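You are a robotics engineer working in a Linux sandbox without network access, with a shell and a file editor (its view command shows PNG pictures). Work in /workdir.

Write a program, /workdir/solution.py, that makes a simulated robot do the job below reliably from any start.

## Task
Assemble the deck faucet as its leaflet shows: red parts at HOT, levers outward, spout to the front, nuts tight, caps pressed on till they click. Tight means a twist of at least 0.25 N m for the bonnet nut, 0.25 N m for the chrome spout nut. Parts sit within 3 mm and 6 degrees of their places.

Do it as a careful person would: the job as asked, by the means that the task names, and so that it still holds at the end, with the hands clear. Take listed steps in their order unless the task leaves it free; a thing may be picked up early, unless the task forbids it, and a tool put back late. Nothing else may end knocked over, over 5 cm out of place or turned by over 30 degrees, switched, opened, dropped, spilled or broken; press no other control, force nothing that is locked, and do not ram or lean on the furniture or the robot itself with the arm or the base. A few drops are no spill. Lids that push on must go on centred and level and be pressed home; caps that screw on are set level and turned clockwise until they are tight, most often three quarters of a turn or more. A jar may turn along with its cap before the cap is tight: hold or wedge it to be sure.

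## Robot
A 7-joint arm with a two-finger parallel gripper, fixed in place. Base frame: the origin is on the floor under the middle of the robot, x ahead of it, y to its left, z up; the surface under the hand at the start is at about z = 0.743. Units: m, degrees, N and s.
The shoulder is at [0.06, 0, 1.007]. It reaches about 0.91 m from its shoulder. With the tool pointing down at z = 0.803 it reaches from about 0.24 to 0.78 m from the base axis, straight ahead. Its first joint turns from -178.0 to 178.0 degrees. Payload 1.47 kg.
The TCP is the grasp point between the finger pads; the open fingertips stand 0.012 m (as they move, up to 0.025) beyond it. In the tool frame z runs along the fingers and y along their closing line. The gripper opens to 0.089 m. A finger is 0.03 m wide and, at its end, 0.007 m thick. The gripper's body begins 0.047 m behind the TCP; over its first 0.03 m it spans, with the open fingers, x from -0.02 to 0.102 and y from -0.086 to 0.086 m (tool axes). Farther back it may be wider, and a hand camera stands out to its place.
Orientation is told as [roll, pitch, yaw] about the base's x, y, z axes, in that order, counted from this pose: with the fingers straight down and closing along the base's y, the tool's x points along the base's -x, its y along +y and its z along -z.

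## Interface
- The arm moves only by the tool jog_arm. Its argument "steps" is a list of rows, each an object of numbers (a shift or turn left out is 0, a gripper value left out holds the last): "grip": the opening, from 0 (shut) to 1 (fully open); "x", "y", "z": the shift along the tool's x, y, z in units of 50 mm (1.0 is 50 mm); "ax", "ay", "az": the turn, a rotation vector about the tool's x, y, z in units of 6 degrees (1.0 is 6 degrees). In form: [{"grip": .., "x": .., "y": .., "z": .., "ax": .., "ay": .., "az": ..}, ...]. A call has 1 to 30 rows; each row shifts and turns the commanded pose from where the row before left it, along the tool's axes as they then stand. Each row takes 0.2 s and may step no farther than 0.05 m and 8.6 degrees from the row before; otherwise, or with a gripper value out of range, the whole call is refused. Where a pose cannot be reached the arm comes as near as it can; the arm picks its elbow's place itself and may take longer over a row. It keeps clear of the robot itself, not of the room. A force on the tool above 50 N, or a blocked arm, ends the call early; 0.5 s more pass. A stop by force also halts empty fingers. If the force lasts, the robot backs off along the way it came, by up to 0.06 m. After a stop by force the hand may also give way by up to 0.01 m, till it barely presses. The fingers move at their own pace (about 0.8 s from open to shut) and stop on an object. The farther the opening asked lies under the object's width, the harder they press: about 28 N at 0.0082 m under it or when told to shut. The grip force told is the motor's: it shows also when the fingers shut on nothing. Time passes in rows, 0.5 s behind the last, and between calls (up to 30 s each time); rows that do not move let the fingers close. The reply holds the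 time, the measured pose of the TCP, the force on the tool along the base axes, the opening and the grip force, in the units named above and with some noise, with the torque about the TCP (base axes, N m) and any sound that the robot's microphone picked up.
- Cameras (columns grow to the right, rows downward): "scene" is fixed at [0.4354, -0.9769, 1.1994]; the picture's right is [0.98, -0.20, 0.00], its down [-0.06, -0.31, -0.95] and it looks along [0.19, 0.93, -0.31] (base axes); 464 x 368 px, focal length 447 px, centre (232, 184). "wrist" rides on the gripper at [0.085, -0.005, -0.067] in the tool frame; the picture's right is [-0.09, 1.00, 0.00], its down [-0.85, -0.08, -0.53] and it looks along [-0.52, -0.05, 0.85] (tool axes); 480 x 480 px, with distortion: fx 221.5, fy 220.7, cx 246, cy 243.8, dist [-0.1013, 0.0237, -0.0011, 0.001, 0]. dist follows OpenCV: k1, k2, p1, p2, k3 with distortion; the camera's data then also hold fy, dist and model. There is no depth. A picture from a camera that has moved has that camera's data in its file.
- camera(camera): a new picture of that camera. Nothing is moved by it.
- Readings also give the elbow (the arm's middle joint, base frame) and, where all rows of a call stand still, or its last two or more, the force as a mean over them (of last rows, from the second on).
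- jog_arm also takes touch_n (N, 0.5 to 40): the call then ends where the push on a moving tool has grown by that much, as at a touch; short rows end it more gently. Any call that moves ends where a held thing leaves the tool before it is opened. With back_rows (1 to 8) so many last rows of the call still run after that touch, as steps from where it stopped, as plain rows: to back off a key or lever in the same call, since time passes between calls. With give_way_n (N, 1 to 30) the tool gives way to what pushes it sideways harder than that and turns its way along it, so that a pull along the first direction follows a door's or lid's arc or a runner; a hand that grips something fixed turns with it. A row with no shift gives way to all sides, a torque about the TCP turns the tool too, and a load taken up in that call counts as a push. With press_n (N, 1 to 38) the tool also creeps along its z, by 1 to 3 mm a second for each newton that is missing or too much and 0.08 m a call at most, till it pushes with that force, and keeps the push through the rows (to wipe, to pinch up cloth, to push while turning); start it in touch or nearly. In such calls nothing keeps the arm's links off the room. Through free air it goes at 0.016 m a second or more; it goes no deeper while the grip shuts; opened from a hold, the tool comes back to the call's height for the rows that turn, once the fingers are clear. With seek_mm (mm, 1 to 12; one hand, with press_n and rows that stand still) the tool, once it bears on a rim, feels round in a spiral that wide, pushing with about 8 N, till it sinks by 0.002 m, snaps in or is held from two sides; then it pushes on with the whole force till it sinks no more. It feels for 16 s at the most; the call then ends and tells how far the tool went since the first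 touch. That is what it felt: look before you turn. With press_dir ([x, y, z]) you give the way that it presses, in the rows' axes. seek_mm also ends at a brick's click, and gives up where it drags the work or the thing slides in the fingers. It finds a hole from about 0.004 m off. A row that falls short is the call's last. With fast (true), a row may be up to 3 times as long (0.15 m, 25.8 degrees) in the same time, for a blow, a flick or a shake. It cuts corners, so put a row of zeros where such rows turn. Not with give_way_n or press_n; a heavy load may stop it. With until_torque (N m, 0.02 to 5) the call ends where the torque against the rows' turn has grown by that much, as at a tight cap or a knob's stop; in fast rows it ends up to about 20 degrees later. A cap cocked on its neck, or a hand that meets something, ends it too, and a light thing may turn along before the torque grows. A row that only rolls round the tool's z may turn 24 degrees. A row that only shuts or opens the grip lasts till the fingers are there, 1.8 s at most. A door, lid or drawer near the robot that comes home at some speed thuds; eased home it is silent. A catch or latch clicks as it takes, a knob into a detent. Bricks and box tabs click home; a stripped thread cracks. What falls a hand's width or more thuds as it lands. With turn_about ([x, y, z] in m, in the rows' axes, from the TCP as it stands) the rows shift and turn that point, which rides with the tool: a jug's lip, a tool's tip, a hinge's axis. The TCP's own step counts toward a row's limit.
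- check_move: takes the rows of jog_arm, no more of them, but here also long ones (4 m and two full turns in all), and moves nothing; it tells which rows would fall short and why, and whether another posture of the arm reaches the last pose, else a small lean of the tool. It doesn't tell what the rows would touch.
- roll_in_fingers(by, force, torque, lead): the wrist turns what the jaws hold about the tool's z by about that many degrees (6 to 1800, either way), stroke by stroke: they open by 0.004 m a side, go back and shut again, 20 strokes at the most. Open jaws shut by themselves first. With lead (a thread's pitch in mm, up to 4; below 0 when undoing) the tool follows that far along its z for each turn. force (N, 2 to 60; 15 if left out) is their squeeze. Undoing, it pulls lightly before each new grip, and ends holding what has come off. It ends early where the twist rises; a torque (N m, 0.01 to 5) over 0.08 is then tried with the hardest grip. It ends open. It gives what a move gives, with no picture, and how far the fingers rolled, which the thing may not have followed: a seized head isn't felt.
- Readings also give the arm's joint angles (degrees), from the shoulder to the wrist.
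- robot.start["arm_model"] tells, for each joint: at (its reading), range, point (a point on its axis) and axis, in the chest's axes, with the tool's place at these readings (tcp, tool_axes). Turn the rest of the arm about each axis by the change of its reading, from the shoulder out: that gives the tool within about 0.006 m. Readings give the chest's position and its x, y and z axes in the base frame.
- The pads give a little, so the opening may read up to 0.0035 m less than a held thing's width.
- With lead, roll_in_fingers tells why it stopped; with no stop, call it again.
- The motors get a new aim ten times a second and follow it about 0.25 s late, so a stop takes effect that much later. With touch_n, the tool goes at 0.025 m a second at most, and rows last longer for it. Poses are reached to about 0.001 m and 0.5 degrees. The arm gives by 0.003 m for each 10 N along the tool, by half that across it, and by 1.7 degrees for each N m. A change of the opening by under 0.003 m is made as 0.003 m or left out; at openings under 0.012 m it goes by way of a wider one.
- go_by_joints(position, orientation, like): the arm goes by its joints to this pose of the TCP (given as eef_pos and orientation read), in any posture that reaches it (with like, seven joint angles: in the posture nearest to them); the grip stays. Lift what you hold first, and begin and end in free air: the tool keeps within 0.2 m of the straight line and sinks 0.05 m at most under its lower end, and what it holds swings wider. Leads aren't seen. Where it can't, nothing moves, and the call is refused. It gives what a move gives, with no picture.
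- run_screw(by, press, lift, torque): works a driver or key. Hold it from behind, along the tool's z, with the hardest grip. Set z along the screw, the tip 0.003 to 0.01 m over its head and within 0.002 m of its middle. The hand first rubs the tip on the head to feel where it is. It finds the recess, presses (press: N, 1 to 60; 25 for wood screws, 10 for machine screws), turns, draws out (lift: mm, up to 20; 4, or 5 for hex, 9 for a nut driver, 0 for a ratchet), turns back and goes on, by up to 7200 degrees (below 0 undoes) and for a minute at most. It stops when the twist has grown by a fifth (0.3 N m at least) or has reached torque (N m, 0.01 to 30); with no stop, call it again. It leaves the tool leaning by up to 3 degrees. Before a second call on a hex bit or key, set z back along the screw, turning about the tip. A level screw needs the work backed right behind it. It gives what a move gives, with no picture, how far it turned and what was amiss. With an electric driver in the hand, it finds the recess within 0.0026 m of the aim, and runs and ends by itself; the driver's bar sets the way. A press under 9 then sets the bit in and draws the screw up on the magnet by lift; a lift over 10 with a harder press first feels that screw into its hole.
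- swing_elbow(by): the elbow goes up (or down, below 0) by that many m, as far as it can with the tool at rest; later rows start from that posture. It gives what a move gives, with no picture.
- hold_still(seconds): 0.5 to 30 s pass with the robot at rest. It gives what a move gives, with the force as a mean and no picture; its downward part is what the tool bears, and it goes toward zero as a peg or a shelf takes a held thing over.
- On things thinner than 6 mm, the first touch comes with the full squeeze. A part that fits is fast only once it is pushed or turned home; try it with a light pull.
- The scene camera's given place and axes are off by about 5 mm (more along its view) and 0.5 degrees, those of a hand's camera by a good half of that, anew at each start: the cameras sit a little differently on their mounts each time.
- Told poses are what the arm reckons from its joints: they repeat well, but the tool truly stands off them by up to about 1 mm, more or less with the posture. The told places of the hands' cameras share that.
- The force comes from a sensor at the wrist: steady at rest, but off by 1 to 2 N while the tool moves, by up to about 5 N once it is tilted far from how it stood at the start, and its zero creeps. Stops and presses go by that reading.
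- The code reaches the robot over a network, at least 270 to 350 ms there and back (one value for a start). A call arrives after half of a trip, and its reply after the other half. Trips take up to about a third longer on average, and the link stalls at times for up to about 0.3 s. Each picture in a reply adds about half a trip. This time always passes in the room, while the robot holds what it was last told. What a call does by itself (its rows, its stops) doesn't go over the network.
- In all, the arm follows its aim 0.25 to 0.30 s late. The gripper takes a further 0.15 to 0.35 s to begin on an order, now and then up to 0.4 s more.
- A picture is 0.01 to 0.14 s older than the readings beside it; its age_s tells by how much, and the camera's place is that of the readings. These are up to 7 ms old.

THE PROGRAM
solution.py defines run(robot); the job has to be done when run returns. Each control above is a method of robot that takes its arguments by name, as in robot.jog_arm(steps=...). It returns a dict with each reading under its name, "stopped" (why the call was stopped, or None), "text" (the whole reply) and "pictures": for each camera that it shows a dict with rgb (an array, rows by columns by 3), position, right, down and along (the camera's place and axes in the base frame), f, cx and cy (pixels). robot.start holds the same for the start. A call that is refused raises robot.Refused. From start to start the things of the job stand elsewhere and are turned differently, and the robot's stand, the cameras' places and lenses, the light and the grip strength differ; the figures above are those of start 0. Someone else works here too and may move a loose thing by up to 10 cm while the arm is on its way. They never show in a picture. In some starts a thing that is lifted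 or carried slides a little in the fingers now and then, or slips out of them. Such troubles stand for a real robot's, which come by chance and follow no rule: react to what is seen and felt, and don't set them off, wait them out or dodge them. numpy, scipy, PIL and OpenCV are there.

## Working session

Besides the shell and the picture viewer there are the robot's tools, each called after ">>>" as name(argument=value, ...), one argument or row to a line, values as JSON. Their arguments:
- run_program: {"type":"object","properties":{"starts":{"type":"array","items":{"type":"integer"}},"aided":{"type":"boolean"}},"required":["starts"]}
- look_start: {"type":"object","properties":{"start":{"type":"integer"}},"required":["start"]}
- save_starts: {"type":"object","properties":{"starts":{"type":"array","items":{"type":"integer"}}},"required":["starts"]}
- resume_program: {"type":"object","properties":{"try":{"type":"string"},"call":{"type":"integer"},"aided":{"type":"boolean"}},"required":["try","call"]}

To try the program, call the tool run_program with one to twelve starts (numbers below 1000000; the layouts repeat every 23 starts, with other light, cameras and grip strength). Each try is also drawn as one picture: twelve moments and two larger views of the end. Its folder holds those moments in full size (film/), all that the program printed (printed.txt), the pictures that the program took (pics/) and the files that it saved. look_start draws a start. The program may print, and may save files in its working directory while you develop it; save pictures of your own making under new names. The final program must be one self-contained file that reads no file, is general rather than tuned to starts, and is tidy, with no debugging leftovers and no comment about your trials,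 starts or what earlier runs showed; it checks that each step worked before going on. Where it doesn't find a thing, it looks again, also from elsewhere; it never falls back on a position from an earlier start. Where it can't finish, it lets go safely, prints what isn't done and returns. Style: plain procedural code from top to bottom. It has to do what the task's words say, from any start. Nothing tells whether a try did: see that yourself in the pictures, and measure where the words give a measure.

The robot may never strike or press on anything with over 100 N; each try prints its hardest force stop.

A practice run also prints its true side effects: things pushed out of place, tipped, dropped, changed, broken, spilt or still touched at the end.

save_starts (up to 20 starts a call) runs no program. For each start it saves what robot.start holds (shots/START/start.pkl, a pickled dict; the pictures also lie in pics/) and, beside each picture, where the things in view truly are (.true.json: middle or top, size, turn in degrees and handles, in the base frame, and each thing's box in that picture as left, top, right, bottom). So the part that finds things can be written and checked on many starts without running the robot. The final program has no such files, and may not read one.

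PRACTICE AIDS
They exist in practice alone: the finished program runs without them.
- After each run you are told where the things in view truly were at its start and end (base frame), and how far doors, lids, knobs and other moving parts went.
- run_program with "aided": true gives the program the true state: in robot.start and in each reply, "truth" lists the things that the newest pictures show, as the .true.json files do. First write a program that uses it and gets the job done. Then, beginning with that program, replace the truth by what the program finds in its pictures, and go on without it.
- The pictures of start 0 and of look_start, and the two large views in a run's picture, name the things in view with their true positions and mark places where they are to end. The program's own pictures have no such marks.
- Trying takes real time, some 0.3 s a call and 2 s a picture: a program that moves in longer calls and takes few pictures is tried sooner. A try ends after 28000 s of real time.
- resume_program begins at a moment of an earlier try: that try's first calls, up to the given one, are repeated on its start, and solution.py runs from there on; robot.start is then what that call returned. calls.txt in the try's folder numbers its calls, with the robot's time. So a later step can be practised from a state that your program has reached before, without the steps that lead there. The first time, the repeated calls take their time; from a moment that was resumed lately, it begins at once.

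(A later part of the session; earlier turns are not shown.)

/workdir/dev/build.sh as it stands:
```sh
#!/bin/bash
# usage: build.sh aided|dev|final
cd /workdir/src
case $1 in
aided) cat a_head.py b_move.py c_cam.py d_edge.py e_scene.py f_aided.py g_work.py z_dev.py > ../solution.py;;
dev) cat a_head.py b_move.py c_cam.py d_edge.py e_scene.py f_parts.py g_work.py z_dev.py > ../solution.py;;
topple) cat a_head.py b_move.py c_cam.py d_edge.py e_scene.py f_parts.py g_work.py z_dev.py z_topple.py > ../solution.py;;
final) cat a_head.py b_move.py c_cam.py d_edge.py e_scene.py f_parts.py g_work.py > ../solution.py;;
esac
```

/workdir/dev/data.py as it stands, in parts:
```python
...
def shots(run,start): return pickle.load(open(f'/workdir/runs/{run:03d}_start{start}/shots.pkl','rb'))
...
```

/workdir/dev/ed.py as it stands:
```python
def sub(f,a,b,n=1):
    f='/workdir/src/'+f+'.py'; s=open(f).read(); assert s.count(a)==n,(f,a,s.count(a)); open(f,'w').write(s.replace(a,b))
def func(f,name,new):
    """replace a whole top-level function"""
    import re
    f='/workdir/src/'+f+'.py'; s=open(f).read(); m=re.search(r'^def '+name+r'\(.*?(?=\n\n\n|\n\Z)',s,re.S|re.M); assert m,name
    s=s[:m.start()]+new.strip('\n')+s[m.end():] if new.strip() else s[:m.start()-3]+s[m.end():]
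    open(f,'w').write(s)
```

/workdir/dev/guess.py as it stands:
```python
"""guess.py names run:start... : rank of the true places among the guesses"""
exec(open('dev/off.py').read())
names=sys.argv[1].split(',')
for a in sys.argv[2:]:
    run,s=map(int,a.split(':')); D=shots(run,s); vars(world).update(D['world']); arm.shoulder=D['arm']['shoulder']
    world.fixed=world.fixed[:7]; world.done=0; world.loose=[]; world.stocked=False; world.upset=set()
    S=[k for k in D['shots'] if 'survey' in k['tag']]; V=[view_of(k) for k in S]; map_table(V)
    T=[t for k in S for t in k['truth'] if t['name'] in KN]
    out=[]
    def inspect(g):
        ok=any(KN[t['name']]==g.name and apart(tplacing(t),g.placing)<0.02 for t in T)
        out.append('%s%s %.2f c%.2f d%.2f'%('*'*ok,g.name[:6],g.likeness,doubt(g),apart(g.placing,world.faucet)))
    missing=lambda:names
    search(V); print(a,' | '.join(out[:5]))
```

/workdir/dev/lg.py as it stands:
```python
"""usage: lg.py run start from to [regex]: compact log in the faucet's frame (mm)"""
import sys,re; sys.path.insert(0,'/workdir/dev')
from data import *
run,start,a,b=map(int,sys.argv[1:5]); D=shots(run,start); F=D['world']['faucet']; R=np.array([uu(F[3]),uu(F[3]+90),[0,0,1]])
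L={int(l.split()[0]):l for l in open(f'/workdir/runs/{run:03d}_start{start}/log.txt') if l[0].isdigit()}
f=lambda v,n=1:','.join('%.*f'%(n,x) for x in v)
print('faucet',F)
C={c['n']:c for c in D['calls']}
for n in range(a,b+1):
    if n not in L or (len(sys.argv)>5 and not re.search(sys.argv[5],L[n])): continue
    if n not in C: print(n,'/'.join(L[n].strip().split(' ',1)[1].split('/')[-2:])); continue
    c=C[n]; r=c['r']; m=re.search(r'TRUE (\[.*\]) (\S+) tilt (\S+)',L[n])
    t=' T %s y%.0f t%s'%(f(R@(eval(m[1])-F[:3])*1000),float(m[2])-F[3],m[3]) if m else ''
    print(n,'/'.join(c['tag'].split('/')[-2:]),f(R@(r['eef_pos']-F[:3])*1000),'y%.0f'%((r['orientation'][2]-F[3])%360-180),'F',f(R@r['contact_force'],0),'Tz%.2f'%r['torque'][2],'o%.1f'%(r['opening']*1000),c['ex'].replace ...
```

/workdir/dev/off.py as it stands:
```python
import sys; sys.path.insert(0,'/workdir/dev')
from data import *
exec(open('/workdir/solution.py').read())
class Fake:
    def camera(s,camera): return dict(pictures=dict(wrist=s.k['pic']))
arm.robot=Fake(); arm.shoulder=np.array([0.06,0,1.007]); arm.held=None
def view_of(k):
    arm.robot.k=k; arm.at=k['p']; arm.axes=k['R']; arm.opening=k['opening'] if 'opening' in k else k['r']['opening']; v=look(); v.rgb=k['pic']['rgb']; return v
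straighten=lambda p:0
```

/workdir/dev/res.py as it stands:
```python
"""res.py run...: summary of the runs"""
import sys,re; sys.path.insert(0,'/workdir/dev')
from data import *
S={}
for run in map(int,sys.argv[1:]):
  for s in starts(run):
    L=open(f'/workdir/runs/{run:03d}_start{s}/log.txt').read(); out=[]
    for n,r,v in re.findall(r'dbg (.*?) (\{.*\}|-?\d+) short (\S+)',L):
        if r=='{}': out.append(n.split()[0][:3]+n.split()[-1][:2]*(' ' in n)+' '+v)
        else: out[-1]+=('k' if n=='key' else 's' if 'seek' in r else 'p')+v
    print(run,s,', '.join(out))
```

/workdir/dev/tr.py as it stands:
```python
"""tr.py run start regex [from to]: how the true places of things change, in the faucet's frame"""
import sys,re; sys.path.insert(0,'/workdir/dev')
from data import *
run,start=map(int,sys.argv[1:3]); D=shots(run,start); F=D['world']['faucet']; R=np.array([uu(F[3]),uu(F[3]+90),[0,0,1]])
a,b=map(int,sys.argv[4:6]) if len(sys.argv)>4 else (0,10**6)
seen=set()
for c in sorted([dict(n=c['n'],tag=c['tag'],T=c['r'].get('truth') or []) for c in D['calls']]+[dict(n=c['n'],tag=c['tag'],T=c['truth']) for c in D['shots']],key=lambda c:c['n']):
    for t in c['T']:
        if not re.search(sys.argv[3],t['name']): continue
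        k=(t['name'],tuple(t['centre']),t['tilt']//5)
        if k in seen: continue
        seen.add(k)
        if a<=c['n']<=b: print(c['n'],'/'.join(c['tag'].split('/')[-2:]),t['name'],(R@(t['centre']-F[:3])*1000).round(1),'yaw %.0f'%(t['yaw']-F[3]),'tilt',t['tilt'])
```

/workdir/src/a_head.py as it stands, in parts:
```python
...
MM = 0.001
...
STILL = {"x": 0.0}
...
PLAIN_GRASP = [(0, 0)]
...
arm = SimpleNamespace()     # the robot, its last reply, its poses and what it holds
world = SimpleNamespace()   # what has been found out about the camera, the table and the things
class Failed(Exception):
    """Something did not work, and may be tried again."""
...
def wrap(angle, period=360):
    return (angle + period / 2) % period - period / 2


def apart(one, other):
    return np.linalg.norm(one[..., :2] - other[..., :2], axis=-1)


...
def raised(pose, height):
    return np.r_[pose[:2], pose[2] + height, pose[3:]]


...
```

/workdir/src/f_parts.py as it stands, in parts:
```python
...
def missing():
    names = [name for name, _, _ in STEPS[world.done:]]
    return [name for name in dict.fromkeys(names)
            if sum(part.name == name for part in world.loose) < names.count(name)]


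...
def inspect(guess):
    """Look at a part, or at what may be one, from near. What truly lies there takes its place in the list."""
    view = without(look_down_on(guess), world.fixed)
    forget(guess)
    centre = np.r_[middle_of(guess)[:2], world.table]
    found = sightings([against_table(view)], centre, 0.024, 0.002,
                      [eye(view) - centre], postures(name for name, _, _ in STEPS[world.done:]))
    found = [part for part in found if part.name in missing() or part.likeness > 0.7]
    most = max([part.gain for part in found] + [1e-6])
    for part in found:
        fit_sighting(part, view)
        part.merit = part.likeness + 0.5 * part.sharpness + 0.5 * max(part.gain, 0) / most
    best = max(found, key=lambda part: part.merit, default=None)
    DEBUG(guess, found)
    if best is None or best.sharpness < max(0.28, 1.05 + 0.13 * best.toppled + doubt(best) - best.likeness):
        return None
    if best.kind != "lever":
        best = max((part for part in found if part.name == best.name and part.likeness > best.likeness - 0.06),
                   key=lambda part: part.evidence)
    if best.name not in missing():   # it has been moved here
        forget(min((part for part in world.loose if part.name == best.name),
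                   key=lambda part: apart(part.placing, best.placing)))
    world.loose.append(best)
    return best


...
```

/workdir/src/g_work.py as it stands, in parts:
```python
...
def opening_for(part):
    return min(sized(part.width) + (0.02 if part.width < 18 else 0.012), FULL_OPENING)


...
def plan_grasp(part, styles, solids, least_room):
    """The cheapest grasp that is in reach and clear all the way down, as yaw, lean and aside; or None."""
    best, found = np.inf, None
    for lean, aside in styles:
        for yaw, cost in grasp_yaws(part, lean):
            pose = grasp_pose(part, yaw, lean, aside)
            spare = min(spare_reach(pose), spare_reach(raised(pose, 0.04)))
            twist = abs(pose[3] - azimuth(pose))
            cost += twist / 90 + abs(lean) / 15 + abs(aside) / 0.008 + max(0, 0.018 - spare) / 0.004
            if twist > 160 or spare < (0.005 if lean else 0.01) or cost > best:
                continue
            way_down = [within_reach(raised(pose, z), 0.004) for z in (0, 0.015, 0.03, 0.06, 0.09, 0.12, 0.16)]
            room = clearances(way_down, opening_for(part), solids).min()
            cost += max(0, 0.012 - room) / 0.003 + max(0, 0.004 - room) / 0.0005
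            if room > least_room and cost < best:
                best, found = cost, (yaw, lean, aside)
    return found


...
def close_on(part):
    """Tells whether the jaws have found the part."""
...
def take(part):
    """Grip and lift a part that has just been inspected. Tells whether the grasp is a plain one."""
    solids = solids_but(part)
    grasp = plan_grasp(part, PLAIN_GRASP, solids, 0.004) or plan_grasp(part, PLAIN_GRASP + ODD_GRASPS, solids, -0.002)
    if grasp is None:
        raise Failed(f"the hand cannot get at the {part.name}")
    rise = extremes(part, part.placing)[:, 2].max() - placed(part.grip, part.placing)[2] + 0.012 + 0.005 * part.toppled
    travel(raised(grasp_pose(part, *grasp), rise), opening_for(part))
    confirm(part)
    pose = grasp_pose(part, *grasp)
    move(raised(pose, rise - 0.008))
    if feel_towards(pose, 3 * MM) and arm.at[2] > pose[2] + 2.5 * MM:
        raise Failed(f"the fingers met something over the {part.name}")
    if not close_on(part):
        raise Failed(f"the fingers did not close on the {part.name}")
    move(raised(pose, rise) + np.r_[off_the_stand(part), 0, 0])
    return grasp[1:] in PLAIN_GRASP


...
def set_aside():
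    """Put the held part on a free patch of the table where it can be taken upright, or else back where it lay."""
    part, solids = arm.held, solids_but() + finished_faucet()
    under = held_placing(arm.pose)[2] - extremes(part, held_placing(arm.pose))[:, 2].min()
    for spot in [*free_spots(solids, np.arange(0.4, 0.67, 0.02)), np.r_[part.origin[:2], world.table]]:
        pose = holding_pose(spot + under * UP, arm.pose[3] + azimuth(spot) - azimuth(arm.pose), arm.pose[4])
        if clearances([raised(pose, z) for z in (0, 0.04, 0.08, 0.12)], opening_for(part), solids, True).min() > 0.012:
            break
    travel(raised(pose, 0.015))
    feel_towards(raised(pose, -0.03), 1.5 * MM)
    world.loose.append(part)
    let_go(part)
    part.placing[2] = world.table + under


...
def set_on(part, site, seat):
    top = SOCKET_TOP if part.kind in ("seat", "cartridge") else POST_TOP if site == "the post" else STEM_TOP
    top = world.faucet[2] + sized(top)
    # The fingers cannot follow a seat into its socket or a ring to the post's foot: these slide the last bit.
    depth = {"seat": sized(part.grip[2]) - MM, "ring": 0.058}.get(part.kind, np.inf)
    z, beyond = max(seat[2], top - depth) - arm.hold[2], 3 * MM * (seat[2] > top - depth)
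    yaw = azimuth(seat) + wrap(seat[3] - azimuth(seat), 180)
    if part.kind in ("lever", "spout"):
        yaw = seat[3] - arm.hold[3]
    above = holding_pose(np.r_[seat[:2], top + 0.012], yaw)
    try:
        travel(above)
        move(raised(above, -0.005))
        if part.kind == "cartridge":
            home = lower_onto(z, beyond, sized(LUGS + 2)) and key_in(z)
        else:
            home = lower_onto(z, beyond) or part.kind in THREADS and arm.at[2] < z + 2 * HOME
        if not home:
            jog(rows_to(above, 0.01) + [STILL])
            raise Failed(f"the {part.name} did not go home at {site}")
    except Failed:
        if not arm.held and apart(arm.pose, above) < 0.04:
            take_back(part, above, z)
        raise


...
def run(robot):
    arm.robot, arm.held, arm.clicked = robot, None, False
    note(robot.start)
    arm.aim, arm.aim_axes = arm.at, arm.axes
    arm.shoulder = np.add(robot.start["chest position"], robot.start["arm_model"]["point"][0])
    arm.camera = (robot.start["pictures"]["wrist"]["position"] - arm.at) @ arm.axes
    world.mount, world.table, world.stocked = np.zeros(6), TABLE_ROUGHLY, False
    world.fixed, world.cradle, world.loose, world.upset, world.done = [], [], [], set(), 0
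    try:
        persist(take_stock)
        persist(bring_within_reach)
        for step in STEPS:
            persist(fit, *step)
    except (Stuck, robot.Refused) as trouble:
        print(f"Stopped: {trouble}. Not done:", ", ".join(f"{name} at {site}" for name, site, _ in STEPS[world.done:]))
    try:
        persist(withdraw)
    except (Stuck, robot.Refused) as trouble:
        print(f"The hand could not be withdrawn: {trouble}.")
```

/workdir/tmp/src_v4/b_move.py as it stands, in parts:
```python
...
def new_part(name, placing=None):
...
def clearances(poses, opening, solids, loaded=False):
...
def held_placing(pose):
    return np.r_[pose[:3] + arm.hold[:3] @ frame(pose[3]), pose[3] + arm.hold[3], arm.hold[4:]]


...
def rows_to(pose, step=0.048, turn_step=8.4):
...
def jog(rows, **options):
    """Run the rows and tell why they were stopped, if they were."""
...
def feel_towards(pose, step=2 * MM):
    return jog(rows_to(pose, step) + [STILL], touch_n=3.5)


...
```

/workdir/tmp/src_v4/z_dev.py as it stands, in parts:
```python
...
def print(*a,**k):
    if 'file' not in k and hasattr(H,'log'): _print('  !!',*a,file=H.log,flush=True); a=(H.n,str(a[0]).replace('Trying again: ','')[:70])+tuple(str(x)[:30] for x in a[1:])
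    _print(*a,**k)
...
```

```bash
cd /workdir && python dev/guess.py 'blue cartridge' 29:48 28:25 28:27 28:30 28:31 28:32 28:33 28:34 29:35 29:36 29:37 29:38 29:39 29:40 29:41; python dev/res.py 29; python dev/end.py 28 29
```

```text
29:48 blue c 0.81 c0.00 d0.34 | *blue c 0.78 c0.00 d0.14 | blue c 0.66 c0.00 d0.29 | blue c 0.59 c0.00 d0.38 | blue c 0.58 c0.00 d0.51
28:25 *blue c 0.76 c0.00 d0.14 | blue c 0.71 c0.00 d0.34 | blue c 0.60 c0.01 d0.29 | blue c 0.59 c0.00 d0.50 | blue c 0.57 c0.00 d0.23
28:27 *blue c 0.73 c0.00 d0.25 | blue c 0.70 c0.00 d0.21 | blue c 0.62 c0.00 d0.38 | blue c 0.61 c0.00 d0.18 | blue c 0.58 c0.00 d0.23
28:30 blue c 0.70 c0.00 d0.30 | *blue c 0.63 c0.01 d0.19 | blue c 0.58 c0.00 d0.63 | blue c 0.56 c0.00 d0.42 | blue c 0.56 c0.00 d0.20
28:31 blue c 0.78 c0.00 d0.28 | *blue c 0.77 c0.04 d0.20 | blue c 0.70 c0.00 d0.23 | blue c 0.66 c0.00 d0.33 | blue c 0.62 c0.00 d0.21
28:32 *blue c 0.80 c0.00 d0.24 | blue c 0.72 c0.03 d0.25 | blue c 0.62 c0.00 d0.26 | blue c 0.58 c0.00 d0.39 | blue c 0.54 c0.00 d0.30
28:33 *blue c 0.76 c0.00 d0.33 | blue c 0.64 c0.05 d0.32 | blue c 0.62 c0.00 d0.15 | blue c 0.57 c0.01 d0.28 | blue c 0.56 c0.05 d0.24
28:34 blue c 0.71 c0.00 d0.22 | *blue c 0.58 c0.00 d0.35 | blue c 0.56 c0.00 d0.38 | blue c 0.54 c0.00 d0.19
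29:35 *blue c 0.77 c0.00 d0.34 | blue c 0.75 c0.00 d0.23 | blue c 0.55 c0.00 d0.14 | blue c 0.52 c0.00 d0.41 | blue c 0.52 c0.00 d0.25
29:36 *blue c 0.68 c0.00 d0.29 | blue c 0.65 c0.00 d0.31 | blue c 0.65 c0.00 d0.30 | blue c 0.53 c0.00 d0.15 | blue c 0.52 c0.00 d0.18
29:37 *blue c 0.66 c0.00 d0.18 | blue c 0.65 c0.00 d0.25 | blue c 0.64 c0.00 d0.22 | blue c 0.58 c0.00 d0.25 | blue c 0.57 c0.00 d0.40
29:38 *blue c 0.75 c0.00 d0.19 | blue c 0.68 c0.00 d0.32 | blue c 0.61 c0.00 d0.32 | blue c 0.58 c0.00 d0.52 | blue c 0.56 c0.00 d0.26
29:39 *blue c 0.79 c0.00 d0.19 | blue c 0.73 c0.00 d0.19 | blue c 0.60 c0.00 d0.31 | blue c 0.55 c0.07 d0.35 | blue c 0.54 c0.00 d0.38
29:40 *blue c 0.67 c0.03 d0.19 | blue c 0.56 c0.00 d0.37
29:41 blue c 0.63 c0.00 d0.17 | *blue c 0.62 c0.00 d0.17 | blue c 0.56 c0.00 d0.46 | blue c 0.56 c0.00 d0.24 | blue c 0.54 c0.00 d0.27
29 35 sea -0.0, sea 0.9, redca 11.0p0.7k0.7, bluca 11.1p6.6k6.6k1.0, bonnu 0.6, bonnu 0.4, cov 0.1, cov 0.2, lev -2.0, lev 5.5p0.5, redbu 0.2, blubu 0.1, rin -0.9, spo 41.0p40.9s-0.5, rin 1.7, sponu -0.9, cap 0.4
29 36 sea 0.1, sea 6.5p-0.1, redca 10.8p-0.1k-0.1, bluca 9.3p-0.1k-0.1, bonnu 1.7, bonnu 1.5, cov -0.6, cov -0.5, lev -0.3, lev 0.1, redbu -0.4, blubu -0.2, rin -1.2, spo 39.2p39.2s-1.1, rin 0.5, sponu -0.9, cap 0.3
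29 37 sea 6.2p5.8s0.3, sea 1.1, redca 10.8p0.4k0.4, bluca 8.9p-0.0k-0.0, bonnu 0.6, bonnu 0.7, cov -0.6, cov -0.4, lev 12.3p-0.1, lev 0.0, redbu 0.2, blubu 4.5p0.1, rin -0.7, spo -0.3, rin 0.4, sponu -2.3, cap 0.4
29 38 sea 0.3, sea 0.3, redca 10.9p0.3k0.3, bluca 10.0p5.8k5.7k0.5, bonnu 2.8, bonnu 2.9, cov -0.1, cov 2.7, lev 1.0, lev 0.5, redbu 0.2, blubu 0.3, rin -0.2, spo 26.4p-0.4, rin 4.7p0.2, sponu -1.7, cap 0.8
29 39 sea 0.4, sea -0.1, redca 11.7p3.7k-0.1, bluca 10.2p0.0k0.0, bonnu 0.3, bonnu 0.1, cov -0.3, cov -0.5, lev 12.7p-0.4, lev 13.5p13.0s-0.1, redbu 5.2p0.4, blubu -0.2, rin -1.1, spo 39.0p-0.3, rin 0.7, sponu -3.2, cap 0.3
29 40 
29 41 
29 48 
28 25 0 
28 27 16 sea-1 car+0 car+0 nut-0 nut-0 cov-0 cov-0 lev+0 lev+0 but+1 but+1 rin+1 rin+0 spo+1 nut+1 cap+1
28 30 14 sea-2 car-1 car-1 nut-2 nut-2 cov-1 cov-1 lev-1 lev-1 but-1 but-1 rin-1 rin+36 spo-2
28 31 6 sea+0 sea+0 car+0 car+1 nut+7 nut+0
28 32 17 sea+1 sea+1 car+1 car+1 nut+1 nut+1 cov+2 cov+2 lev+2 lev+2y-2 but+1 but+1 rin+2 rin+2 spo+2y-2 nut+3 cap+2
28 33 17 sea+1 sea+1 car+1 car+1 nut+1 nut+1 cov+1 cov+1 lev+0 lev+0 but+1 but+1 rin+1 rin+1 spo+1 nut+1 cap+2
28 34 17 sea-0 sea-0 car+0 car+0 nut+0 nut+0 cov+0 cov+0 lev+0 lev+0 but+1 but+1 rin+0 rin+1 spo+1 nut+1 cap+1
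29 35 17 sea-0 sea-0 car+0 car+0 nut+0 nut+0 cov+0 cov+0 lev+0 lev+0 but+1 but+1 rin+1 rin+1 spo+1y-6 nut+1 cap+1
29 36 17 sea-0 sea-0 car+0 car+0 nut-0 nut-0 cov-0 cov-0 lev+0 lev+0 but+0 but+0 rin-0 rin+1 spo+1 nut+1 cap+0
29 37 17 sea+0 sea+0 car+0 car+0 nut+0 nut+0 cov+0 cov+0 lev+0 lev+0 but+1 but+1 rin-0 rin+1 spo+1 nut+1 cap+0
29 38 17 sea-1 sea-1 car-1 car-1 nut-1 nut-1 cov-1 cov-1 lev-1 lev-1 but-0 but-0 rin-1 rin-0 spo-0 nut+0 cap+1
29 39 17 sea-0 sea-0 car-0 car-0 nut-0 nut-0 cov-0 cov-0 lev-0 lev-0 but+0 but+0 rin-0 rin+0 spo+1 nut+1 cap+1
29 40 0 
29 41 0 
29 48 0 
```

```bash
cd /workdir && python dev/tr.py 29 35 'swing spout' | tail -12;  grep -n ' spout \[' runs/029_start35/log.txt | cut -d' ' -f1 | tr '\n' ' '
```

```text
1 survey/straighten swing spout [-120.2    1.8  -23.3] yaw 0 tilt 0
439 close_on/set_grip swing spout [-119.4    2.3  -23.3] yaw -1 tilt 0
440 take/move swing spout [-120.2    1.8   21.7] yaw -1 tilt 0
441 set_on/travel swing spout [-68.9   0.2 137.7] yaw -90 tilt 0
442 set_on/move swing spout [-68.4  -0.7 132.7] yaw -90 tilt 0
443 lower_onto/feel_towards swing spout [-68.4  -0.7  99.7] yaw -90 tilt 0
444 set_on/lower_onto swing spout [-68.4  -0.7  98.7] yaw -90 tilt 1
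445 lower_onto/feel_towards swing spout [-69.3  -1.2  98.7] yaw -90 tilt 1
446 set_on/lower_onto swing spout [-68.8   3.8  58.7] yaw -94 tilt 0
448 let_go/set_grip swing spout [-69.3   4.6  56.7] yaw -94 tilt 2
504 screw_down/turn_hand swing spout [-69.3   4.6  57.7] yaw -95 tilt 1
509 screw_down/turn_hand swing spout [-69.    6.   58.7] yaw -96 tilt 0
84:70 535:433 538:435 542:437 543:438 544:439 545:440 546:441 547:442 548:443 550:444 551:445 553:446 554:447 556:448 557:449 
```

```bash
cd /workdir && cat > tmp/v.py <<'E'
import sys; sys.path.insert(0,'/workdir/dev')
from data import *
for p in sorted(glob.glob('runs/0[123][0-9]_start*')):
    run,s=int(p[5:8]),int(p.split('start')[1])
    try: D=shots(run,s); F=D['world']['faucet']; D['calls']
    except Exception: continue
    out=[]; fy=None
    for c in D['calls']:
        for t in c['r'].get('truth') or []:
            if t['name']=='swing spout' and 0.045<t['centre'][2]-F[2]<0.065 and np.linalg.norm(np.subtract(t['centre'],F[:3])[:2])<0.08:
                y=round((t['yaw']-F[3]+90+180)%360-180,1)
                if not out or out[-1][1]!=y: out.append((c['tag'].split('/')[-2][:6],y))
    if out: print(run,s,' '.join('%s%+.1f'%o for o in out))
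E
python tmp/v.py; python dev/lg.py 29 35 443 449
```

```text
19 2 set_on-2.8 let_go-1.8
21 0 set_on+0.3 screw_-0.7
22 1 sink+0.0
23 5 lower_-0.6 screw_-1.6
23 6 lower_-0.7 screw_-1.7 screw_-2.7
28 27 lower_+0.0 screw_-1.0
28 30 lower_-0.2
28 32 set_on-0.3 screw_-2.3
28 33 lower_-0.2 screw_-1.2
28 34 lower_-0.4 screw_-1.4
29 35 set_on-3.7 screw_-4.7 screw_-5.7
29 36 set_on+0.7 screw_-0.3
29 37 lower_+0.7 screw_-0.3
29 38 set_on-0.4 screw_-1.4
29 39 lower_-0.5
faucet [  0.5328  -0.404    0.8103 -31.3114   0.       0.       1.0598]
443 lower_onto/feel_towards -41.6,-0.6,111.1 y0 F 0,0,-2 Tz0.00 o16.7 row 19: touch T -68.4,-0.7,99.7 y-90 t0
444 set_on/lower_onto -41.8,-0.9,111.0 y0 F -5,1,8 Tz0.04 o16.7  T -68.4,-0.7,98.7 y-90 t1
445 lower_onto/feel_towards -41.8,-0.9,111.0 y0 F 1,0,-2 Tz0.00 o16.7 row 1: touch T -69.3,-1.2,98.7 y-90 t1
446 set_on/lower_onto -41.6,2.4,69.7 y-3 F -14,3,9 Tz0.06 o16.7 went: [0.0017, 0.0022, 0.0] T -68.8,3.8,58.7 y-94 t0
447 lower_onto/feel_towards -41.7,2.4,69.6 y-3 F -0,0,1 Tz0.00 o16.7 row 3: touch T -68.8,3.8,58.7 y-94 t0
448 let_go/set_grip -41.7,2.5,69.6 y-3 F 0,0,1 Tz0.00 o37.3  T -69.3,4.6,56.7 y-94 t2
449 let_go/move -41.6,2.3,118.9 y-3 F 1,1,1 Tz0.00 o37.3  T -69.3,4.6,56.7 y-94 t2
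```

```bash
cd /workdir && cat > tmp/e.py <<'E'
exec(open('dev/ed.py').read())
sub('f_parts','''        part.merit = part.likeness + 0.5 * part.sharpness + 0.5 * max(part.gain, 0) / most
''','''        part.merit = part.likeness + (part.sharpness + max(part.gain, 0) / most) / 2 + 0.1 * (part.name in missing())
''')
sub('g_work','''        if clearances([raised(pose, z) for z in (0, 0.04, 0.08, 0.12)], opening_for(part), solids, True).min() > 0.012:
            break
''','''        room = clearances([raised(pose, z) for z in (0, 0.04, 0.08, 0.12)], opening_for(part), solids, True).min()
        if room > 0.012 and plan_grasp(new_part(part.name, held_placing(pose)), PLAIN_GRASP, solids, 0.009):
            break
''')
sub('g_work','''            if twist > 160 or spare''','''            cost += 2 * sum(apart(pose, old) < 0.02 and abs(wrap(yaw - old[3], 180)) < 40 for old in world.bad_grasps)
            if twist > 160 or spare''')
sub('g_work','''    if feel_towards(pose, 3 * MM) and arm.at[2] > pose[2] + 2.5 * MM:
        raise Failed(f"the fingers met something over the {part.name}")
    if not close_on(part):
        raise Failed(f"the fingers did not close on the {part.name}")
''','''    blocked = feel_towards(pose, 3 * MM) and arm.at[2] > pose[2] + 2.5 * MM
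    if blocked or not close_on(part):
        world.bad_grasps.append(pose)
        raise Failed(f"the fingers {'met something over' if blocked else 'did not close on'} the {part.name}")
''')
sub('g_work','''            raise Failed(f"the {part.name} did not go home at {site}")
''','''            raise Failed(f"the {part.name} did not go home at {site}")
        if part.kind == "spout":   # feeling round may have swung it
            jog(rows_to(raised(above, arm.pose[2] - above[2])) + [STILL])
''')
sub('g_work','''    world.fixed, world.cradle, world.loose, world.upset, world.done = [], [], [], set(), 0
''','''    world.fixed, world.cradle, world.loose, world.bad_grasps, world.upset, world.done = [], [], [], [], set(), 0
''')
E
python tmp/e.py; dev/build.sh dev; python -c "import solution"
```

```text
(no output)
```

>>> run_program(
  starts=[48,41,42,43,44,45,49,50],
  aided=true,
)

```text
start 48: the program ran to its end; ended at 1347 s after 560 calls; force stops 0; side effects: none; picture: runs/030_start48/film.png
truly, at the start (base frame, m): rubber valve seat middle [0.749, -0.226, 0.739], turned 74.0 degrees; red valve cartridge middle [0.676, -0.301, 0.759], turned 122.0 degrees; chrome valve cover middle [0.598, -0.237, 0.748], turned 84.0 degrees; faucet lever middle [0.618, -0.429, 0.739], turned 159.0 degrees; white bearing ring middle [0.814, -0.204, 0.735], turned 101.0 degrees; rubber valve seat middle [0.697, 0.106, 0.739], turned 90.0 degrees; blue valve cartridge middle [0.545, 0.083, 0.759], turned 35.0 degrees; chrome valve cover middle [0.57, 0.283, 0.748], turned 79.0 degrees; faucet lever middle [0.433, 0.322, 0.739], turned 175.0 degrees; white bearing ring middle [0.771, 0.127, 0.735], turned 111.0 degrees; swing spout middle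 [0.763, -0.005, 0.769], turned -171.0 degrees; bonnet nut middle [0.671, -0.213, 0.738], turned 100.0 degrees; red index button middle [0.559, 0.164, 0.737], turned 87.0 degrees; bonnet nut middle [0.634, 0.205, 0.738], turned 80.0 degrees; blue index button middle [0.771, -0.348, 0.737], turned 98.0 degrees; chrome spout nut middle [0.716, 0.308, 0.737], turned 92.0 degrees
truly, at the end (base frame, m): chrome valve cover middle [0.662, -0.129, 0.826], turned 94.0 degrees; faucet lever middle [0.665, -0.157, 0.853], turned -81.0 degrees; white bearing ring middle [0.644, -0.021, 0.867], turned 120.0 degrees; chrome valve cover middle [0.629, 0.088, 0.826], turned 58.0 degrees; faucet lever middle [0.623, 0.116, 0.853], turned 98.0 degrees; white bearing ring middle [0.644, -0.02, 0.821], turned 108.0 degrees; swing spout middle [0.715, -0.011, 0.851], turned 98.0 degrees; red index button middle [0.661, -0.129, 0.87], turned -23.0 degrees; blue index button middle [0.628, 0.088, 0.87], turned 128.0 degrees; chrome spout nut middle [0.644, -0.021, 0.878], turned 33.0 degrees; black dome cap middle [0.644, -0.021, 0.894], turned 161.0 degrees; faucet leaflet middle [0.412, -0.04, 0.871], turned 96.0 degrees

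start 41: the program ran to its end; ended at 1194 s after 525 calls; force stops 0; side effects: none; picture: runs/030_start41/film.png
truly, at the start (base frame, m): rubber valve seat middle [0.537, 0.367, 0.748], turned -104.0 degrees; red valve cartridge middle [0.593, 0.451, 0.766], turned -45.0 degrees; chrome valve cover middle [0.693, 0.33, 0.756], turned -90.0 degrees; faucet lever middle [0.632, 0.549, 0.748], turned -30.0 degrees; white bearing ring middle [0.595, 0.169, 0.744], turned -69.0 degrees; rubber valve seat middle [0.596, -0.122, 0.748], turned -96.0 degrees; blue valve cartridge middle [0.72, -0.042, 0.766], turned -90.0 degrees; chrome valve cover middle [0.814, -0.144, 0.756], turned -40.0 degrees; faucet lever middle [0.599, -0.318, 0.748], turned 42.0 degrees; white bearing ring middle [0.675, -0.052, 0.744], turned -50.0 degrees; swing spout middle [0.541, 0.109, 0.774], turned 8.0 degrees; bonnet nut middle [0.617, 0.362, 0.748], turned -77.0 degrees; red index button middle [0.546, -0.209, 0.747], turned -91.0 degrees; bonnet nut middle [0.676, -0.206, 0.748], turned -58.0 degrees; blue index button middle [0.603, 0.277, 0.747], turned -59.0 degrees; chrome spout nut middle [0.65, 0.468, 0.746], turned -70.0 degrees
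truly, at the end (base frame, m): chrome valve cover middle [0.674, 0.029, 0.83], turned -113.0 degrees; faucet lever middle [0.645, 0.24, 0.853], turned 98.0 degrees; white bearing ring middle [0.661, 0.123, 0.826], turned -88.0 degrees; chrome valve cover middle [0.649, 0.216, 0.83], turned -23.0 degrees; faucet lever middle [0.676, 0.006, 0.853], turned -83.0 degrees; white bearing ring middle [0.661, 0.123, 0.865], turned -37.0 degrees; swing spout middle [0.6, 0.115, 0.851], turned -83.0 degrees; red index button middle [0.648, 0.216, 0.867], turned -61.0 degrees; blue index button middle [0.673, 0.03, 0.867], turned -86.0 degrees; chrome spout nut middle [0.66, 0.123, 0.874], turned -26.0 degrees; black dome cap middle [0.66, 0.123, 0.888], turned -28.0 degrees; faucet leaflet middle [0.895, 0.117, 0.863], turned -86.0 degrees

start 42: the program ran to its end; ended at 339 s after 139 calls; force stops 0; side effects: none; picture: runs/030_start42/film.png
truly, at the start (base frame, m): rubber valve seat middle [0.578, 0.119, 0.749], turned -106.0 degrees; red valve cartridge middle [0.724, 0.248, 0.769], turned -89.0 degrees; chrome valve cover middle [0.754, 0.139, 0.758], turned -92.0 degrees; faucet lever middle [0.66, 0.341, 0.749], turned -28.0 degrees; white bearing ring middle [0.477, 0.07, 0.745], turned -135.0 degrees; rubber valve seat middle [0.514, -0.297, 0.749], turned -101.0 degrees; blue valve cartridge middle [0.671, -0.252, 0.769], turned -127.0 degrees; chrome valve cover middle [0.834, -0.308, 0.758], turned -115.0 degrees; faucet lever middle [0.586, -0.426, 0.749], turned 27.0 degrees; white bearing ring middle [0.501, -0.23, 0.745], turned -95.0 degrees; swing spout middle [0.538, -0.063, 0.778], turned -5.0 degrees; bonnet nut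 middle [0.65, 0.123, 0.749], turned -85.0 degrees; red index button middle [0.434, -0.308, 0.747], turned -119.0 degrees; bonnet nut middle [0.623, -0.364, 0.749], turned -72.0 degrees; blue index button middle [0.462, 0.176, 0.747], turned -97.0 degrees; chrome spout nut middle [0.844, 0.186, 0.747], turned -111.0 degrees
truly, at the end (base frame, m): rubber valve seat middle [0.578, 0.119, 0.749], turned -106.0 degrees; red valve cartridge middle [0.724, 0.248, 0.769], turned -89.0 degrees; chrome valve cover middle [0.754, 0.139, 0.758], turned -92.0 degrees; faucet lever middle [0.66, 0.341, 0.749], turned -28.0 degrees; white bearing ring middle [0.477, 0.07, 0.745], turned -135.0 degrees; rubber valve seat middle [0.514, -0.297, 0.749], turned -101.0 degrees; blue valve cartridge middle [0.593, -0.275, 0.769], turned -134.0 degrees; chrome valve cover middle [0.834, -0.308, 0.758], turned -115.0 degrees; faucet lever middle [0.586, -0.426, 0.749], turned 27.0 degrees; white bearing ring middle [0.501, -0.23, 0.745], turned -95.0 degrees; swing spout middle [0.538, -0.063, 0.778], turned -5.0 degrees; bonnet nut middle [0.715, 0.194, 0.749], turned -82.0 degrees; red index button middle [0.434, -0.308, 0.747], turned -119.0 degrees; bonnet nut middle [0.623, -0.364, 0.749], turned -72.0 degrees; blue index button middle [0.462, 0.176, 0.747], turned -97.0 degrees; chrome spout nut middle [0.844, 0.186, 0.747], turned -111.0 degrees
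75 the bonnet nut is no longer where it was.
78 the bonnet nut is not where it was.
123 the hand cannot get at the spout nut.
126 the hand cannot get at the spout nut.
129 the hand cannot get at the spout nut.
132 the hand cannot get at the spout nut.
135 the hand cannot get at the spout nut.
135 Stopped: it failed too often. Not done: seat at HOT, seat at COLD, red

start 43: the program ran to its end; ended at 1197 s after 495 calls; force stops 0; side effects: none; picture: runs/030_start43/film.png
truly, at the start (base frame, m): rubber valve seat middle [0.592, 0.088, 0.758], turned -84.0 degrees; red valve cartridge middle [0.635, -0.32, 0.777], turned -78.0 degrees; chrome valve cover middle [0.723, 0.012, 0.766], turned -75.0 degrees; faucet lever middle [0.605, 0.244, 0.758], turned -21.0 degrees; white bearing ring middle [0.511, 0.04, 0.754], turned -57.0 degrees; rubber valve seat middle [0.537, -0.356, 0.758], turned -75.0 degrees; blue valve cartridge middle [0.652, 0.198, 0.777], turned -113.0 degrees; chrome valve cover middle [0.724, -0.419, 0.766], turned -145.0 degrees; faucet lever middle [0.627, -0.516, 0.758], turned -17.0 degrees; white bearing ring middle [0.449, -0.315, 0.754], turned -97.0 degrees; swing spout middle [0.52, -0.126, 0.786], turned -6.0 degrees; bonnet nut middle [0.646, 0.091, 0.757], turned -87.0 degrees; red index button middle [0.715, 0.134, 0.756], turned -60.0 degrees; bonnet nut middle [0.617, -0.408, 0.757], turned -117.0 degrees; blue index button middle [0.495, 0.101, 0.756], turned -99.0 degrees; chrome spout nut middle [0.535, -0.462, 0.756], turned -76.0 degrees
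truly, at the end (base frame, m): chrome valve cover middle [0.65, -0.036, 0.843], turned -115.0 degrees; faucet lever middle [0.652, -0.009, 0.869], turned 84.0 degrees; white bearing ring middle [0.639, -0.139, 0.839], turned -68.0 degrees; chrome valve cover middle [0.63, -0.244, 0.843], turned -114.0 degrees; faucet lever middle [0.626, -0.27, 0.869], turned -96.0 degrees; white bearing ring middle [0.64, -0.14, 0.882], turned -70.0 degrees; swing spout middle [0.572, -0.132, 0.867], turned -96.0 degrees; red index button middle [0.649, -0.036, 0.884], turned -78.0 degrees; blue index button middle [0.629, -0.243, 0.884], turned -118.0 degrees; chrome spout nut middle [0.639, -0.139, 0.892], turned 134.0 degrees; black dome cap middle [0.639, -0.139, 0.907], turned -54.0 degrees; faucet leaflet middle [0.867, -0.126, 0.887], turned -95.0 degrees
279 the lever slipped out of the fingers.

start 44: the program ran to its end; ended at 1187 s after 512 calls; force stops 0; side effects: none; picture: runs/030_start44/film.png
truly, at the start (base frame, m): rubber valve seat middle [0.448, -0.016, 0.744], turned -83.0 degrees; red valve cartridge middle [0.691, -0.329, 0.763], turned -44.0 degrees; chrome valve cover middle [0.668, 0.033, 0.752], turned -96.0 degrees; faucet lever middle [0.818, 0.165, 0.744], turned -44.0 degrees; white bearing ring middle [0.51, -0.066, 0.74], turned -113.0 degrees; rubber valve seat middle [0.474, -0.281, 0.744], turned -88.0 degrees; blue valve cartridge middle [0.665, 0.126, 0.763], turned 179.0 degrees; chrome valve cover middle [0.554, -0.425, 0.752], turned -125.0 degrees; faucet lever middle [0.626, -0.578, 0.744], turned 11.0 degrees; white bearing ring middle [0.429, -0.272, 0.74], turned -103.0 degrees; swing spout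 middle [0.512, -0.177, 0.771], turned -18.0 degrees; bonnet nut middle [0.77, 0.055, 0.744], turned -132.0 degrees; red index button middle [0.405, -0.496, 0.743], turned -93.0 degrees; bonnet nut middle [0.541, -0.521, 0.744], turned -82.0 degrees; blue index button middle [0.604, 0.142, 0.743], turned -88.0 degrees; chrome spout nut middle [0.657, -0.028, 0.742], turned -84.0 degrees
truly, at the end (base frame, m): chrome valve cover middle [0.657, -0.111, 0.828], turned -117.0 degrees; faucet lever middle [0.662, -0.086, 0.853], turned 77.0 degrees; white bearing ring middle [0.634, -0.209, 0.824], turned -69.0 degrees; chrome valve cover middle [0.613, -0.306, 0.828], turned -95.0 degrees; faucet lever middle [0.606, -0.33, 0.853], turned -103.0 degrees; white bearing ring middle [0.634, -0.209, 0.865], turned -106.0 degrees; swing spout middle [0.572, -0.192, 0.851], turned -105.0 degrees; red index button middle [0.656, -0.111, 0.868], turned -52.0 degrees; blue index button middle [0.612, -0.305, 0.868], turned -121.0 degrees; chrome spout nut middle [0.634, -0.208, 0.875], turned 162.0 degrees; black dome cap middle [0.634, -0.208, 0.89], turned -90.0 degrees; faucet leaflet middle [0.867, -0.288, 0.876], turned -105.0 degrees

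start 45: the program ran to its end; ended at 754 s after 327 calls; force stops 0; side effects: none; picture: runs/030_start45/film.png
truly, at the start (base frame, m): rubber valve seat middle [0.611, 0.1, 0.745], turned -77.0 degrees; red valve cartridge middle [0.635, -0.309, 0.763], turned -99.0 degrees; chrome valve cover middle [0.726, 0.067, 0.752], turned -81.0 degrees; faucet lever middle [0.599, 0.246, 0.745], turned -11.0 degrees; white bearing ring middle [0.601, -0.004, 0.741], turned -109.0 degrees; rubber valve seat middle [0.442, -0.292, 0.745], turned -64.0 degrees; blue valve cartridge middle [0.671, 0.086, 0.763], turned -106.0 degrees; chrome valve cover middle [0.709, -0.439, 0.752], turned -121.0 degrees; faucet lever middle [0.73, -0.535, 0.745], turned 35.0 degrees; white bearing ring middle [0.446, -0.2, 0.741], turned -88.0 degrees; swing spout middle [0.531, -0.133, 0.772], turned -6.0 degrees; bonnet nut middle [0.737, -0.006, 0.744], turned -111.0 degrees; red index button middle [0.553, -0.443, 0.743], turned -68.0 degrees; bonnet nut middle [0.59, -0.501, 0.744], turned -100.0 degrees; blue index button middle [0.672, 0.145, 0.743], turned -96.0 degrees; chrome spout nut middle [0.756, 0.135, 0.743], turned -57.0 degrees
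truly, at the end (base frame, m): rubber valve seat middle [0.66, -0.047, 0.808], turned -101.0 degrees; red valve cartridge middle [0.611, -0.2, 0.747], turned -23.0 degrees; chrome valve cover middle [0.726, 0.067, 0.752], turned -81.0 degrees; faucet lever middle [0.599, 0.246, 0.745], turned -11.0 degrees; white bearing ring middle [0.517, 0.056, 0.741], turned -101.0 degrees; rubber valve seat middle [0.64, -0.246, 0.808], turned -42.0 degrees; blue valve cartridge middle [0.671, 0.086, 0.763], turned -106.0 degrees; chrome valve cover middle [0.52, -0.321, 0.752], turned -122.0 degrees; faucet lever middle [0.4, -0.582, 0.745], turned 11.0 degrees; white bearing ring middle [0.446, -0.2, 0.741], turned -88.0 degrees; swing spout middle [0.529, -0.133, 0.772], turned -7.0 degrees; bonnet nut middle [0.737, -0.006, 0.744], turned -111.0 degrees; red index button middle [0.43, -0.395, 0.743], turned -99.0 degrees; bonnet nut middle [0.529, -0.452, 0.744], turned -98.0 degrees; blue index button middle [0.672, 0.145, 0.743], turned -96.0 degrees; chrome spout nut middle [0.756, 0.135, 0.743], turned -57.0 degrees
91 the red cartridge slipped out of the fingers.
134 the bonnet nut slipped out of the fingers.
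268 the red cartridge slipped out of the fingers.
323 Stopped: the red cartridge was not found. Not done: red cartridge at HOT, blue car

start 49: the program ran to its end; ended at 1549 s after 652 calls; force stops 0; side effects: none; picture: runs/030_start49/film.png
truly, at the start (base frame, m): rubber valve seat middle [0.573, -0.048, 0.747], turned -125.0 degrees; red valve cartridge middle [0.538, -0.434, 0.767], turned -74.0 degrees; chrome valve cover middle [0.705, 0.015, 0.756], turned -67.0 degrees; faucet lever middle [0.599, 0.253, 0.747], turned -32.0 degrees; white bearing ring middle [0.47, -0.021, 0.743], turned -101.0 degrees; rubber valve seat middle [0.569, -0.331, 0.747], turned -70.0 degrees; blue valve cartridge middle [0.654, 0.07, 0.767], turned -139.0 degrees; chrome valve cover middle [0.772, -0.426, 0.756], turned -108.0 degrees; faucet lever middle [0.724, -0.541, 0.747], turned -26.0 degrees; white bearing ring middle [0.524, 0.087, 0.743], turned -78.0 degrees; swing spout middle [0.514, -0.148, 0.776], turned -8.0 degrees; bonnet nut middle [0.389, -0.331, 0.746], turned -67.0 degrees; red index button middle [0.62, 0.01, 0.745], turned -71.0 degrees; bonnet nut middle [0.554, -0.485, 0.746], turned -125.0 degrees; blue index button middle [0.457, -0.282, 0.745], turned -101.0 degrees; chrome spout nut middle [0.748, 0.12, 0.745], turned -130.0 degrees
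truly, at the end (base frame, m): chrome valve cover middle [0.648, -0.061, 0.833], turned -82.0 degrees; faucet lever middle [0.653, -0.034, 0.86], turned 79.0 degrees; white bearing ring middle [0.632, -0.168, 0.829], turned -115.0 degrees; chrome valve cover middle [0.617, -0.275, 0.833], turned -88.0 degrees; faucet lever middle [0.611, -0.302, 0.86], turned -100.0 degrees; white bearing ring middle [0.632, -0.168, 0.873], turned -101.0 degrees; swing spout middle [0.563, -0.157, 0.858], turned -100.0 degrees; red index button middle [0.648, -0.061, 0.876], turned -80.0 degrees; blue index button middle [0.616, -0.275, 0.876], turned 93.0 degrees; chrome spout nut middle [0.632, -0.168, 0.884], turned -135.0 degrees; black dome cap middle [0.632, -0.168, 0.9], turned -55.0 degrees; faucet leaflet middle [0.872, -0.146, 0.88], turned -95.0 degrees
127 the lever is no longer where it was.
130 the lever is not where it was.
158 the cover slipped out of the fingers.
319 the bonnet nut slipped out of the fingers.
464 the blue button slipped out of the fingers.

start 50: the program ran to its end; ended at 1195 s after 519 calls; force stops 0; side effects: none; picture: runs/030_start50/film.png
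truly, at the start (base frame, m): rubber valve seat middle [0.58, 0.192, 0.743], turned -137.0 degrees; red valve cartridge middle [0.669, 0.23, 0.761], turned -75.0 degrees; chrome valve cover middle [0.714, 0.11, 0.751], turned -68.0 degrees; faucet lever middle [0.652, 0.298, 0.743], turned 11.0 degrees; white bearing ring middle [0.471, -0.048, 0.739], turned -90.0 degrees; rubber valve seat middle [0.613, -0.227, 0.743], turned -120.0 degrees; blue valve cartridge middle [0.645, -0.336, 0.761], turned -140.0 degrees; chrome valve cover middle [0.739, -0.36, 0.751], turned -89.0 degrees; faucet lever middle [0.698, -0.465, 0.743], turned -8.0 degrees; white bearing ring middle [0.459, -0.155, 0.739], turned -115.0 degrees; swing spout middle [0.552, -0.083, 0.769], turned 1.0 degrees; bonnet nut middle [0.65, 0.09, 0.743], turned -46.0 degrees; red index button middle [0.526, -0.257, 0.742], turned -77.0 degrees; bonnet nut middle [0.716, -0.265, 0.743], turned -76.0 degrees; blue index button middle [0.574, 0.105, 0.742], turned -62.0 degrees; chrome spout nut middle [0.763, 0.255, 0.741], turned -82.0 degrees
truly, at the end (base frame, m): chrome valve cover middle [0.672, 0.014, 0.825], turned -118.0 degrees; faucet lever middle [0.67, 0.039, 0.85], turned 90.0 degrees; white bearing ring middle [0.673, -0.083, 0.822], turned -77.0 degrees; chrome valve cover middle [0.675, -0.179, 0.825], turned -58.0 degrees; faucet lever middle [0.675, -0.204, 0.85], turned -89.0 degrees; white bearing ring middle [0.673, -0.083, 0.861], turned -98.0 degrees; swing spout middle [0.61, -0.083, 0.848], turned -90.0 degrees; red index button middle [0.671, 0.014, 0.864], turned -46.0 degrees; blue index button middle [0.674, -0.179, 0.864], turned -72.0 degrees; chrome spout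 nut middle [0.672, -0.082, 0.871], turned 93.0 degrees; black dome cap middle [0.672, -0.082, 0.885], turned -57.0 degrees; faucet leaflet middle [0.884, -0.022, 0.862], turned -91.0 degrees
72 the bonnet nut is no longer where it was.
75 the bonnet nut is not where it was.
```

```bash
cd /workdir; python dev/end.py 30; python dev/res.py 30
```

```text
30 41 17 sea+0 sea+0 car+0 car+0 nut+1 nut+1 cov+1 cov+1 lev+0 lev+0 but+1 but+1 rin+1 rin+2 spo+1 nut+2 cap+2
30 42 0 
30 43 17 sea-1 sea-1 car-0 car-0 nut-1 nut-1 cov+0 cov+0 lev-0 lev-0 but-0 but-0 rin+1 rin+1 spo+1 nut+1 cap+0
30 44 17 sea-0 sea-0 car+0 car+0 nut-1 nut-1 cov+1 cov+1 lev+0 lev+0 but+1 but+1 rin+0 rin+1 spo+1y-2 nut+1 cap+1
30 45 2 sea-1 sea-1
30 48 17 sea-0 sea-0 car+0 car+0 nut+0 nut+0 cov+1 cov+1 lev-0 lev-0 but+1 but+1 rin-0 rin+1 spo+1 nut+1 cap+1
30 49 17 sea-0 sea-0 car-0 car-0 nut-0 nut-0 cov+0 cov+0 lev-0 lev-0y-2 but+0 but+0 rin+0 rin+0 spo+1 nut+1 cap+1
30 50 17 sea-1 sea-1 car+0 car+0 nut-0 nut-0 cov-0 cov-0 lev+0 lev+0 but+1 but+1 rin+1 rin+0 spo+1 nut+1 cap+1
30 41 sea 2.2, sea 1.2, redca 9.0p0.6k0.5, bluca 7.4k0.6, bonnu 0.6, bonnu 1.0, cov -0.3, cov 0.1, lev -0.1, lev -0.0, redbu -0.0, blubu 4.1, rin -1.7, spo 34.1p-0.4, rin 0.4, sponu -1.9, cap 0.5
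30 42 
30 43 sea 0.9, sea 0.4, redca 12.0p3.1k0.4, bluca 10.9p0.5k0.4, bonnu 0.2, bonnu 0.7, cov -0.4, cov -0.3, lev 6.3p5.1s0.5, lev 0.3, redbu 4.8p-0.0, blubu -0.0, rin -2.1, spo -0.1, rin 0.9, sponu -0.9, cap 5.7p0.4
30 44 sea 0.8, sea 0.3, redca 8.3p5.4k5.3k-0.3, bluca 9.5p5.4k5.8k0.1, bonnu -0.4, bonnu -0.5, cov -1.0, cov -1.0, lev 7.7p3.2, lev -0.4, redbu -0.4, blubu 3.1, rin 32.5p0.4, spo -0.4, rin -0.1, sponu -0.1, cap 5.0p-0.1
30 45 sea 5.9p0.1, sea 1.4
30 48 sea 0.6, sea 6.5p-0.4, redca 6.6k6.6k0.4, bluca 12.2p6.3k6.3k0.3, bonnu 0.8, bonnu 1.0, cov -0.6, cov 2.2, lev -0.1, lev -0.4, redbu -0.2, blubu 4.4p-1.8, rin -0.6, spo 0.3, rin 5.2p3.1, sponu -0.2, cap -0.2
30 49 sea 0.2, sea 0.1, redca 12.3p6.8k6.8k2.2, bluca 11.4p6.8k6.7k2.5, bonnu 0.9, bonnu 4.8p4.8s3.9, cov 0.1, cov 0.3, lev 15.1p9.3s0.5, lev 0.5, redbu 0.5, blubu 5.2p0.6, rin -1.1, spo -0.4, rin 1.2, sponu -1.3, cap 0.6
30 50 sea 0.9, sea 0.5, redca 11.1p0.5k0.5, bluca 10.8p0.4k0.4, bonnu 0.6, bonnu -0.1, cov -0.1, cov 0.3, lev 0.4, lev 12.5p0.1, redbu 0.3, blubu 0.3, rin -0.7, spo -0.2, rin 0.6, sponu -0.3, cap 0.5
```

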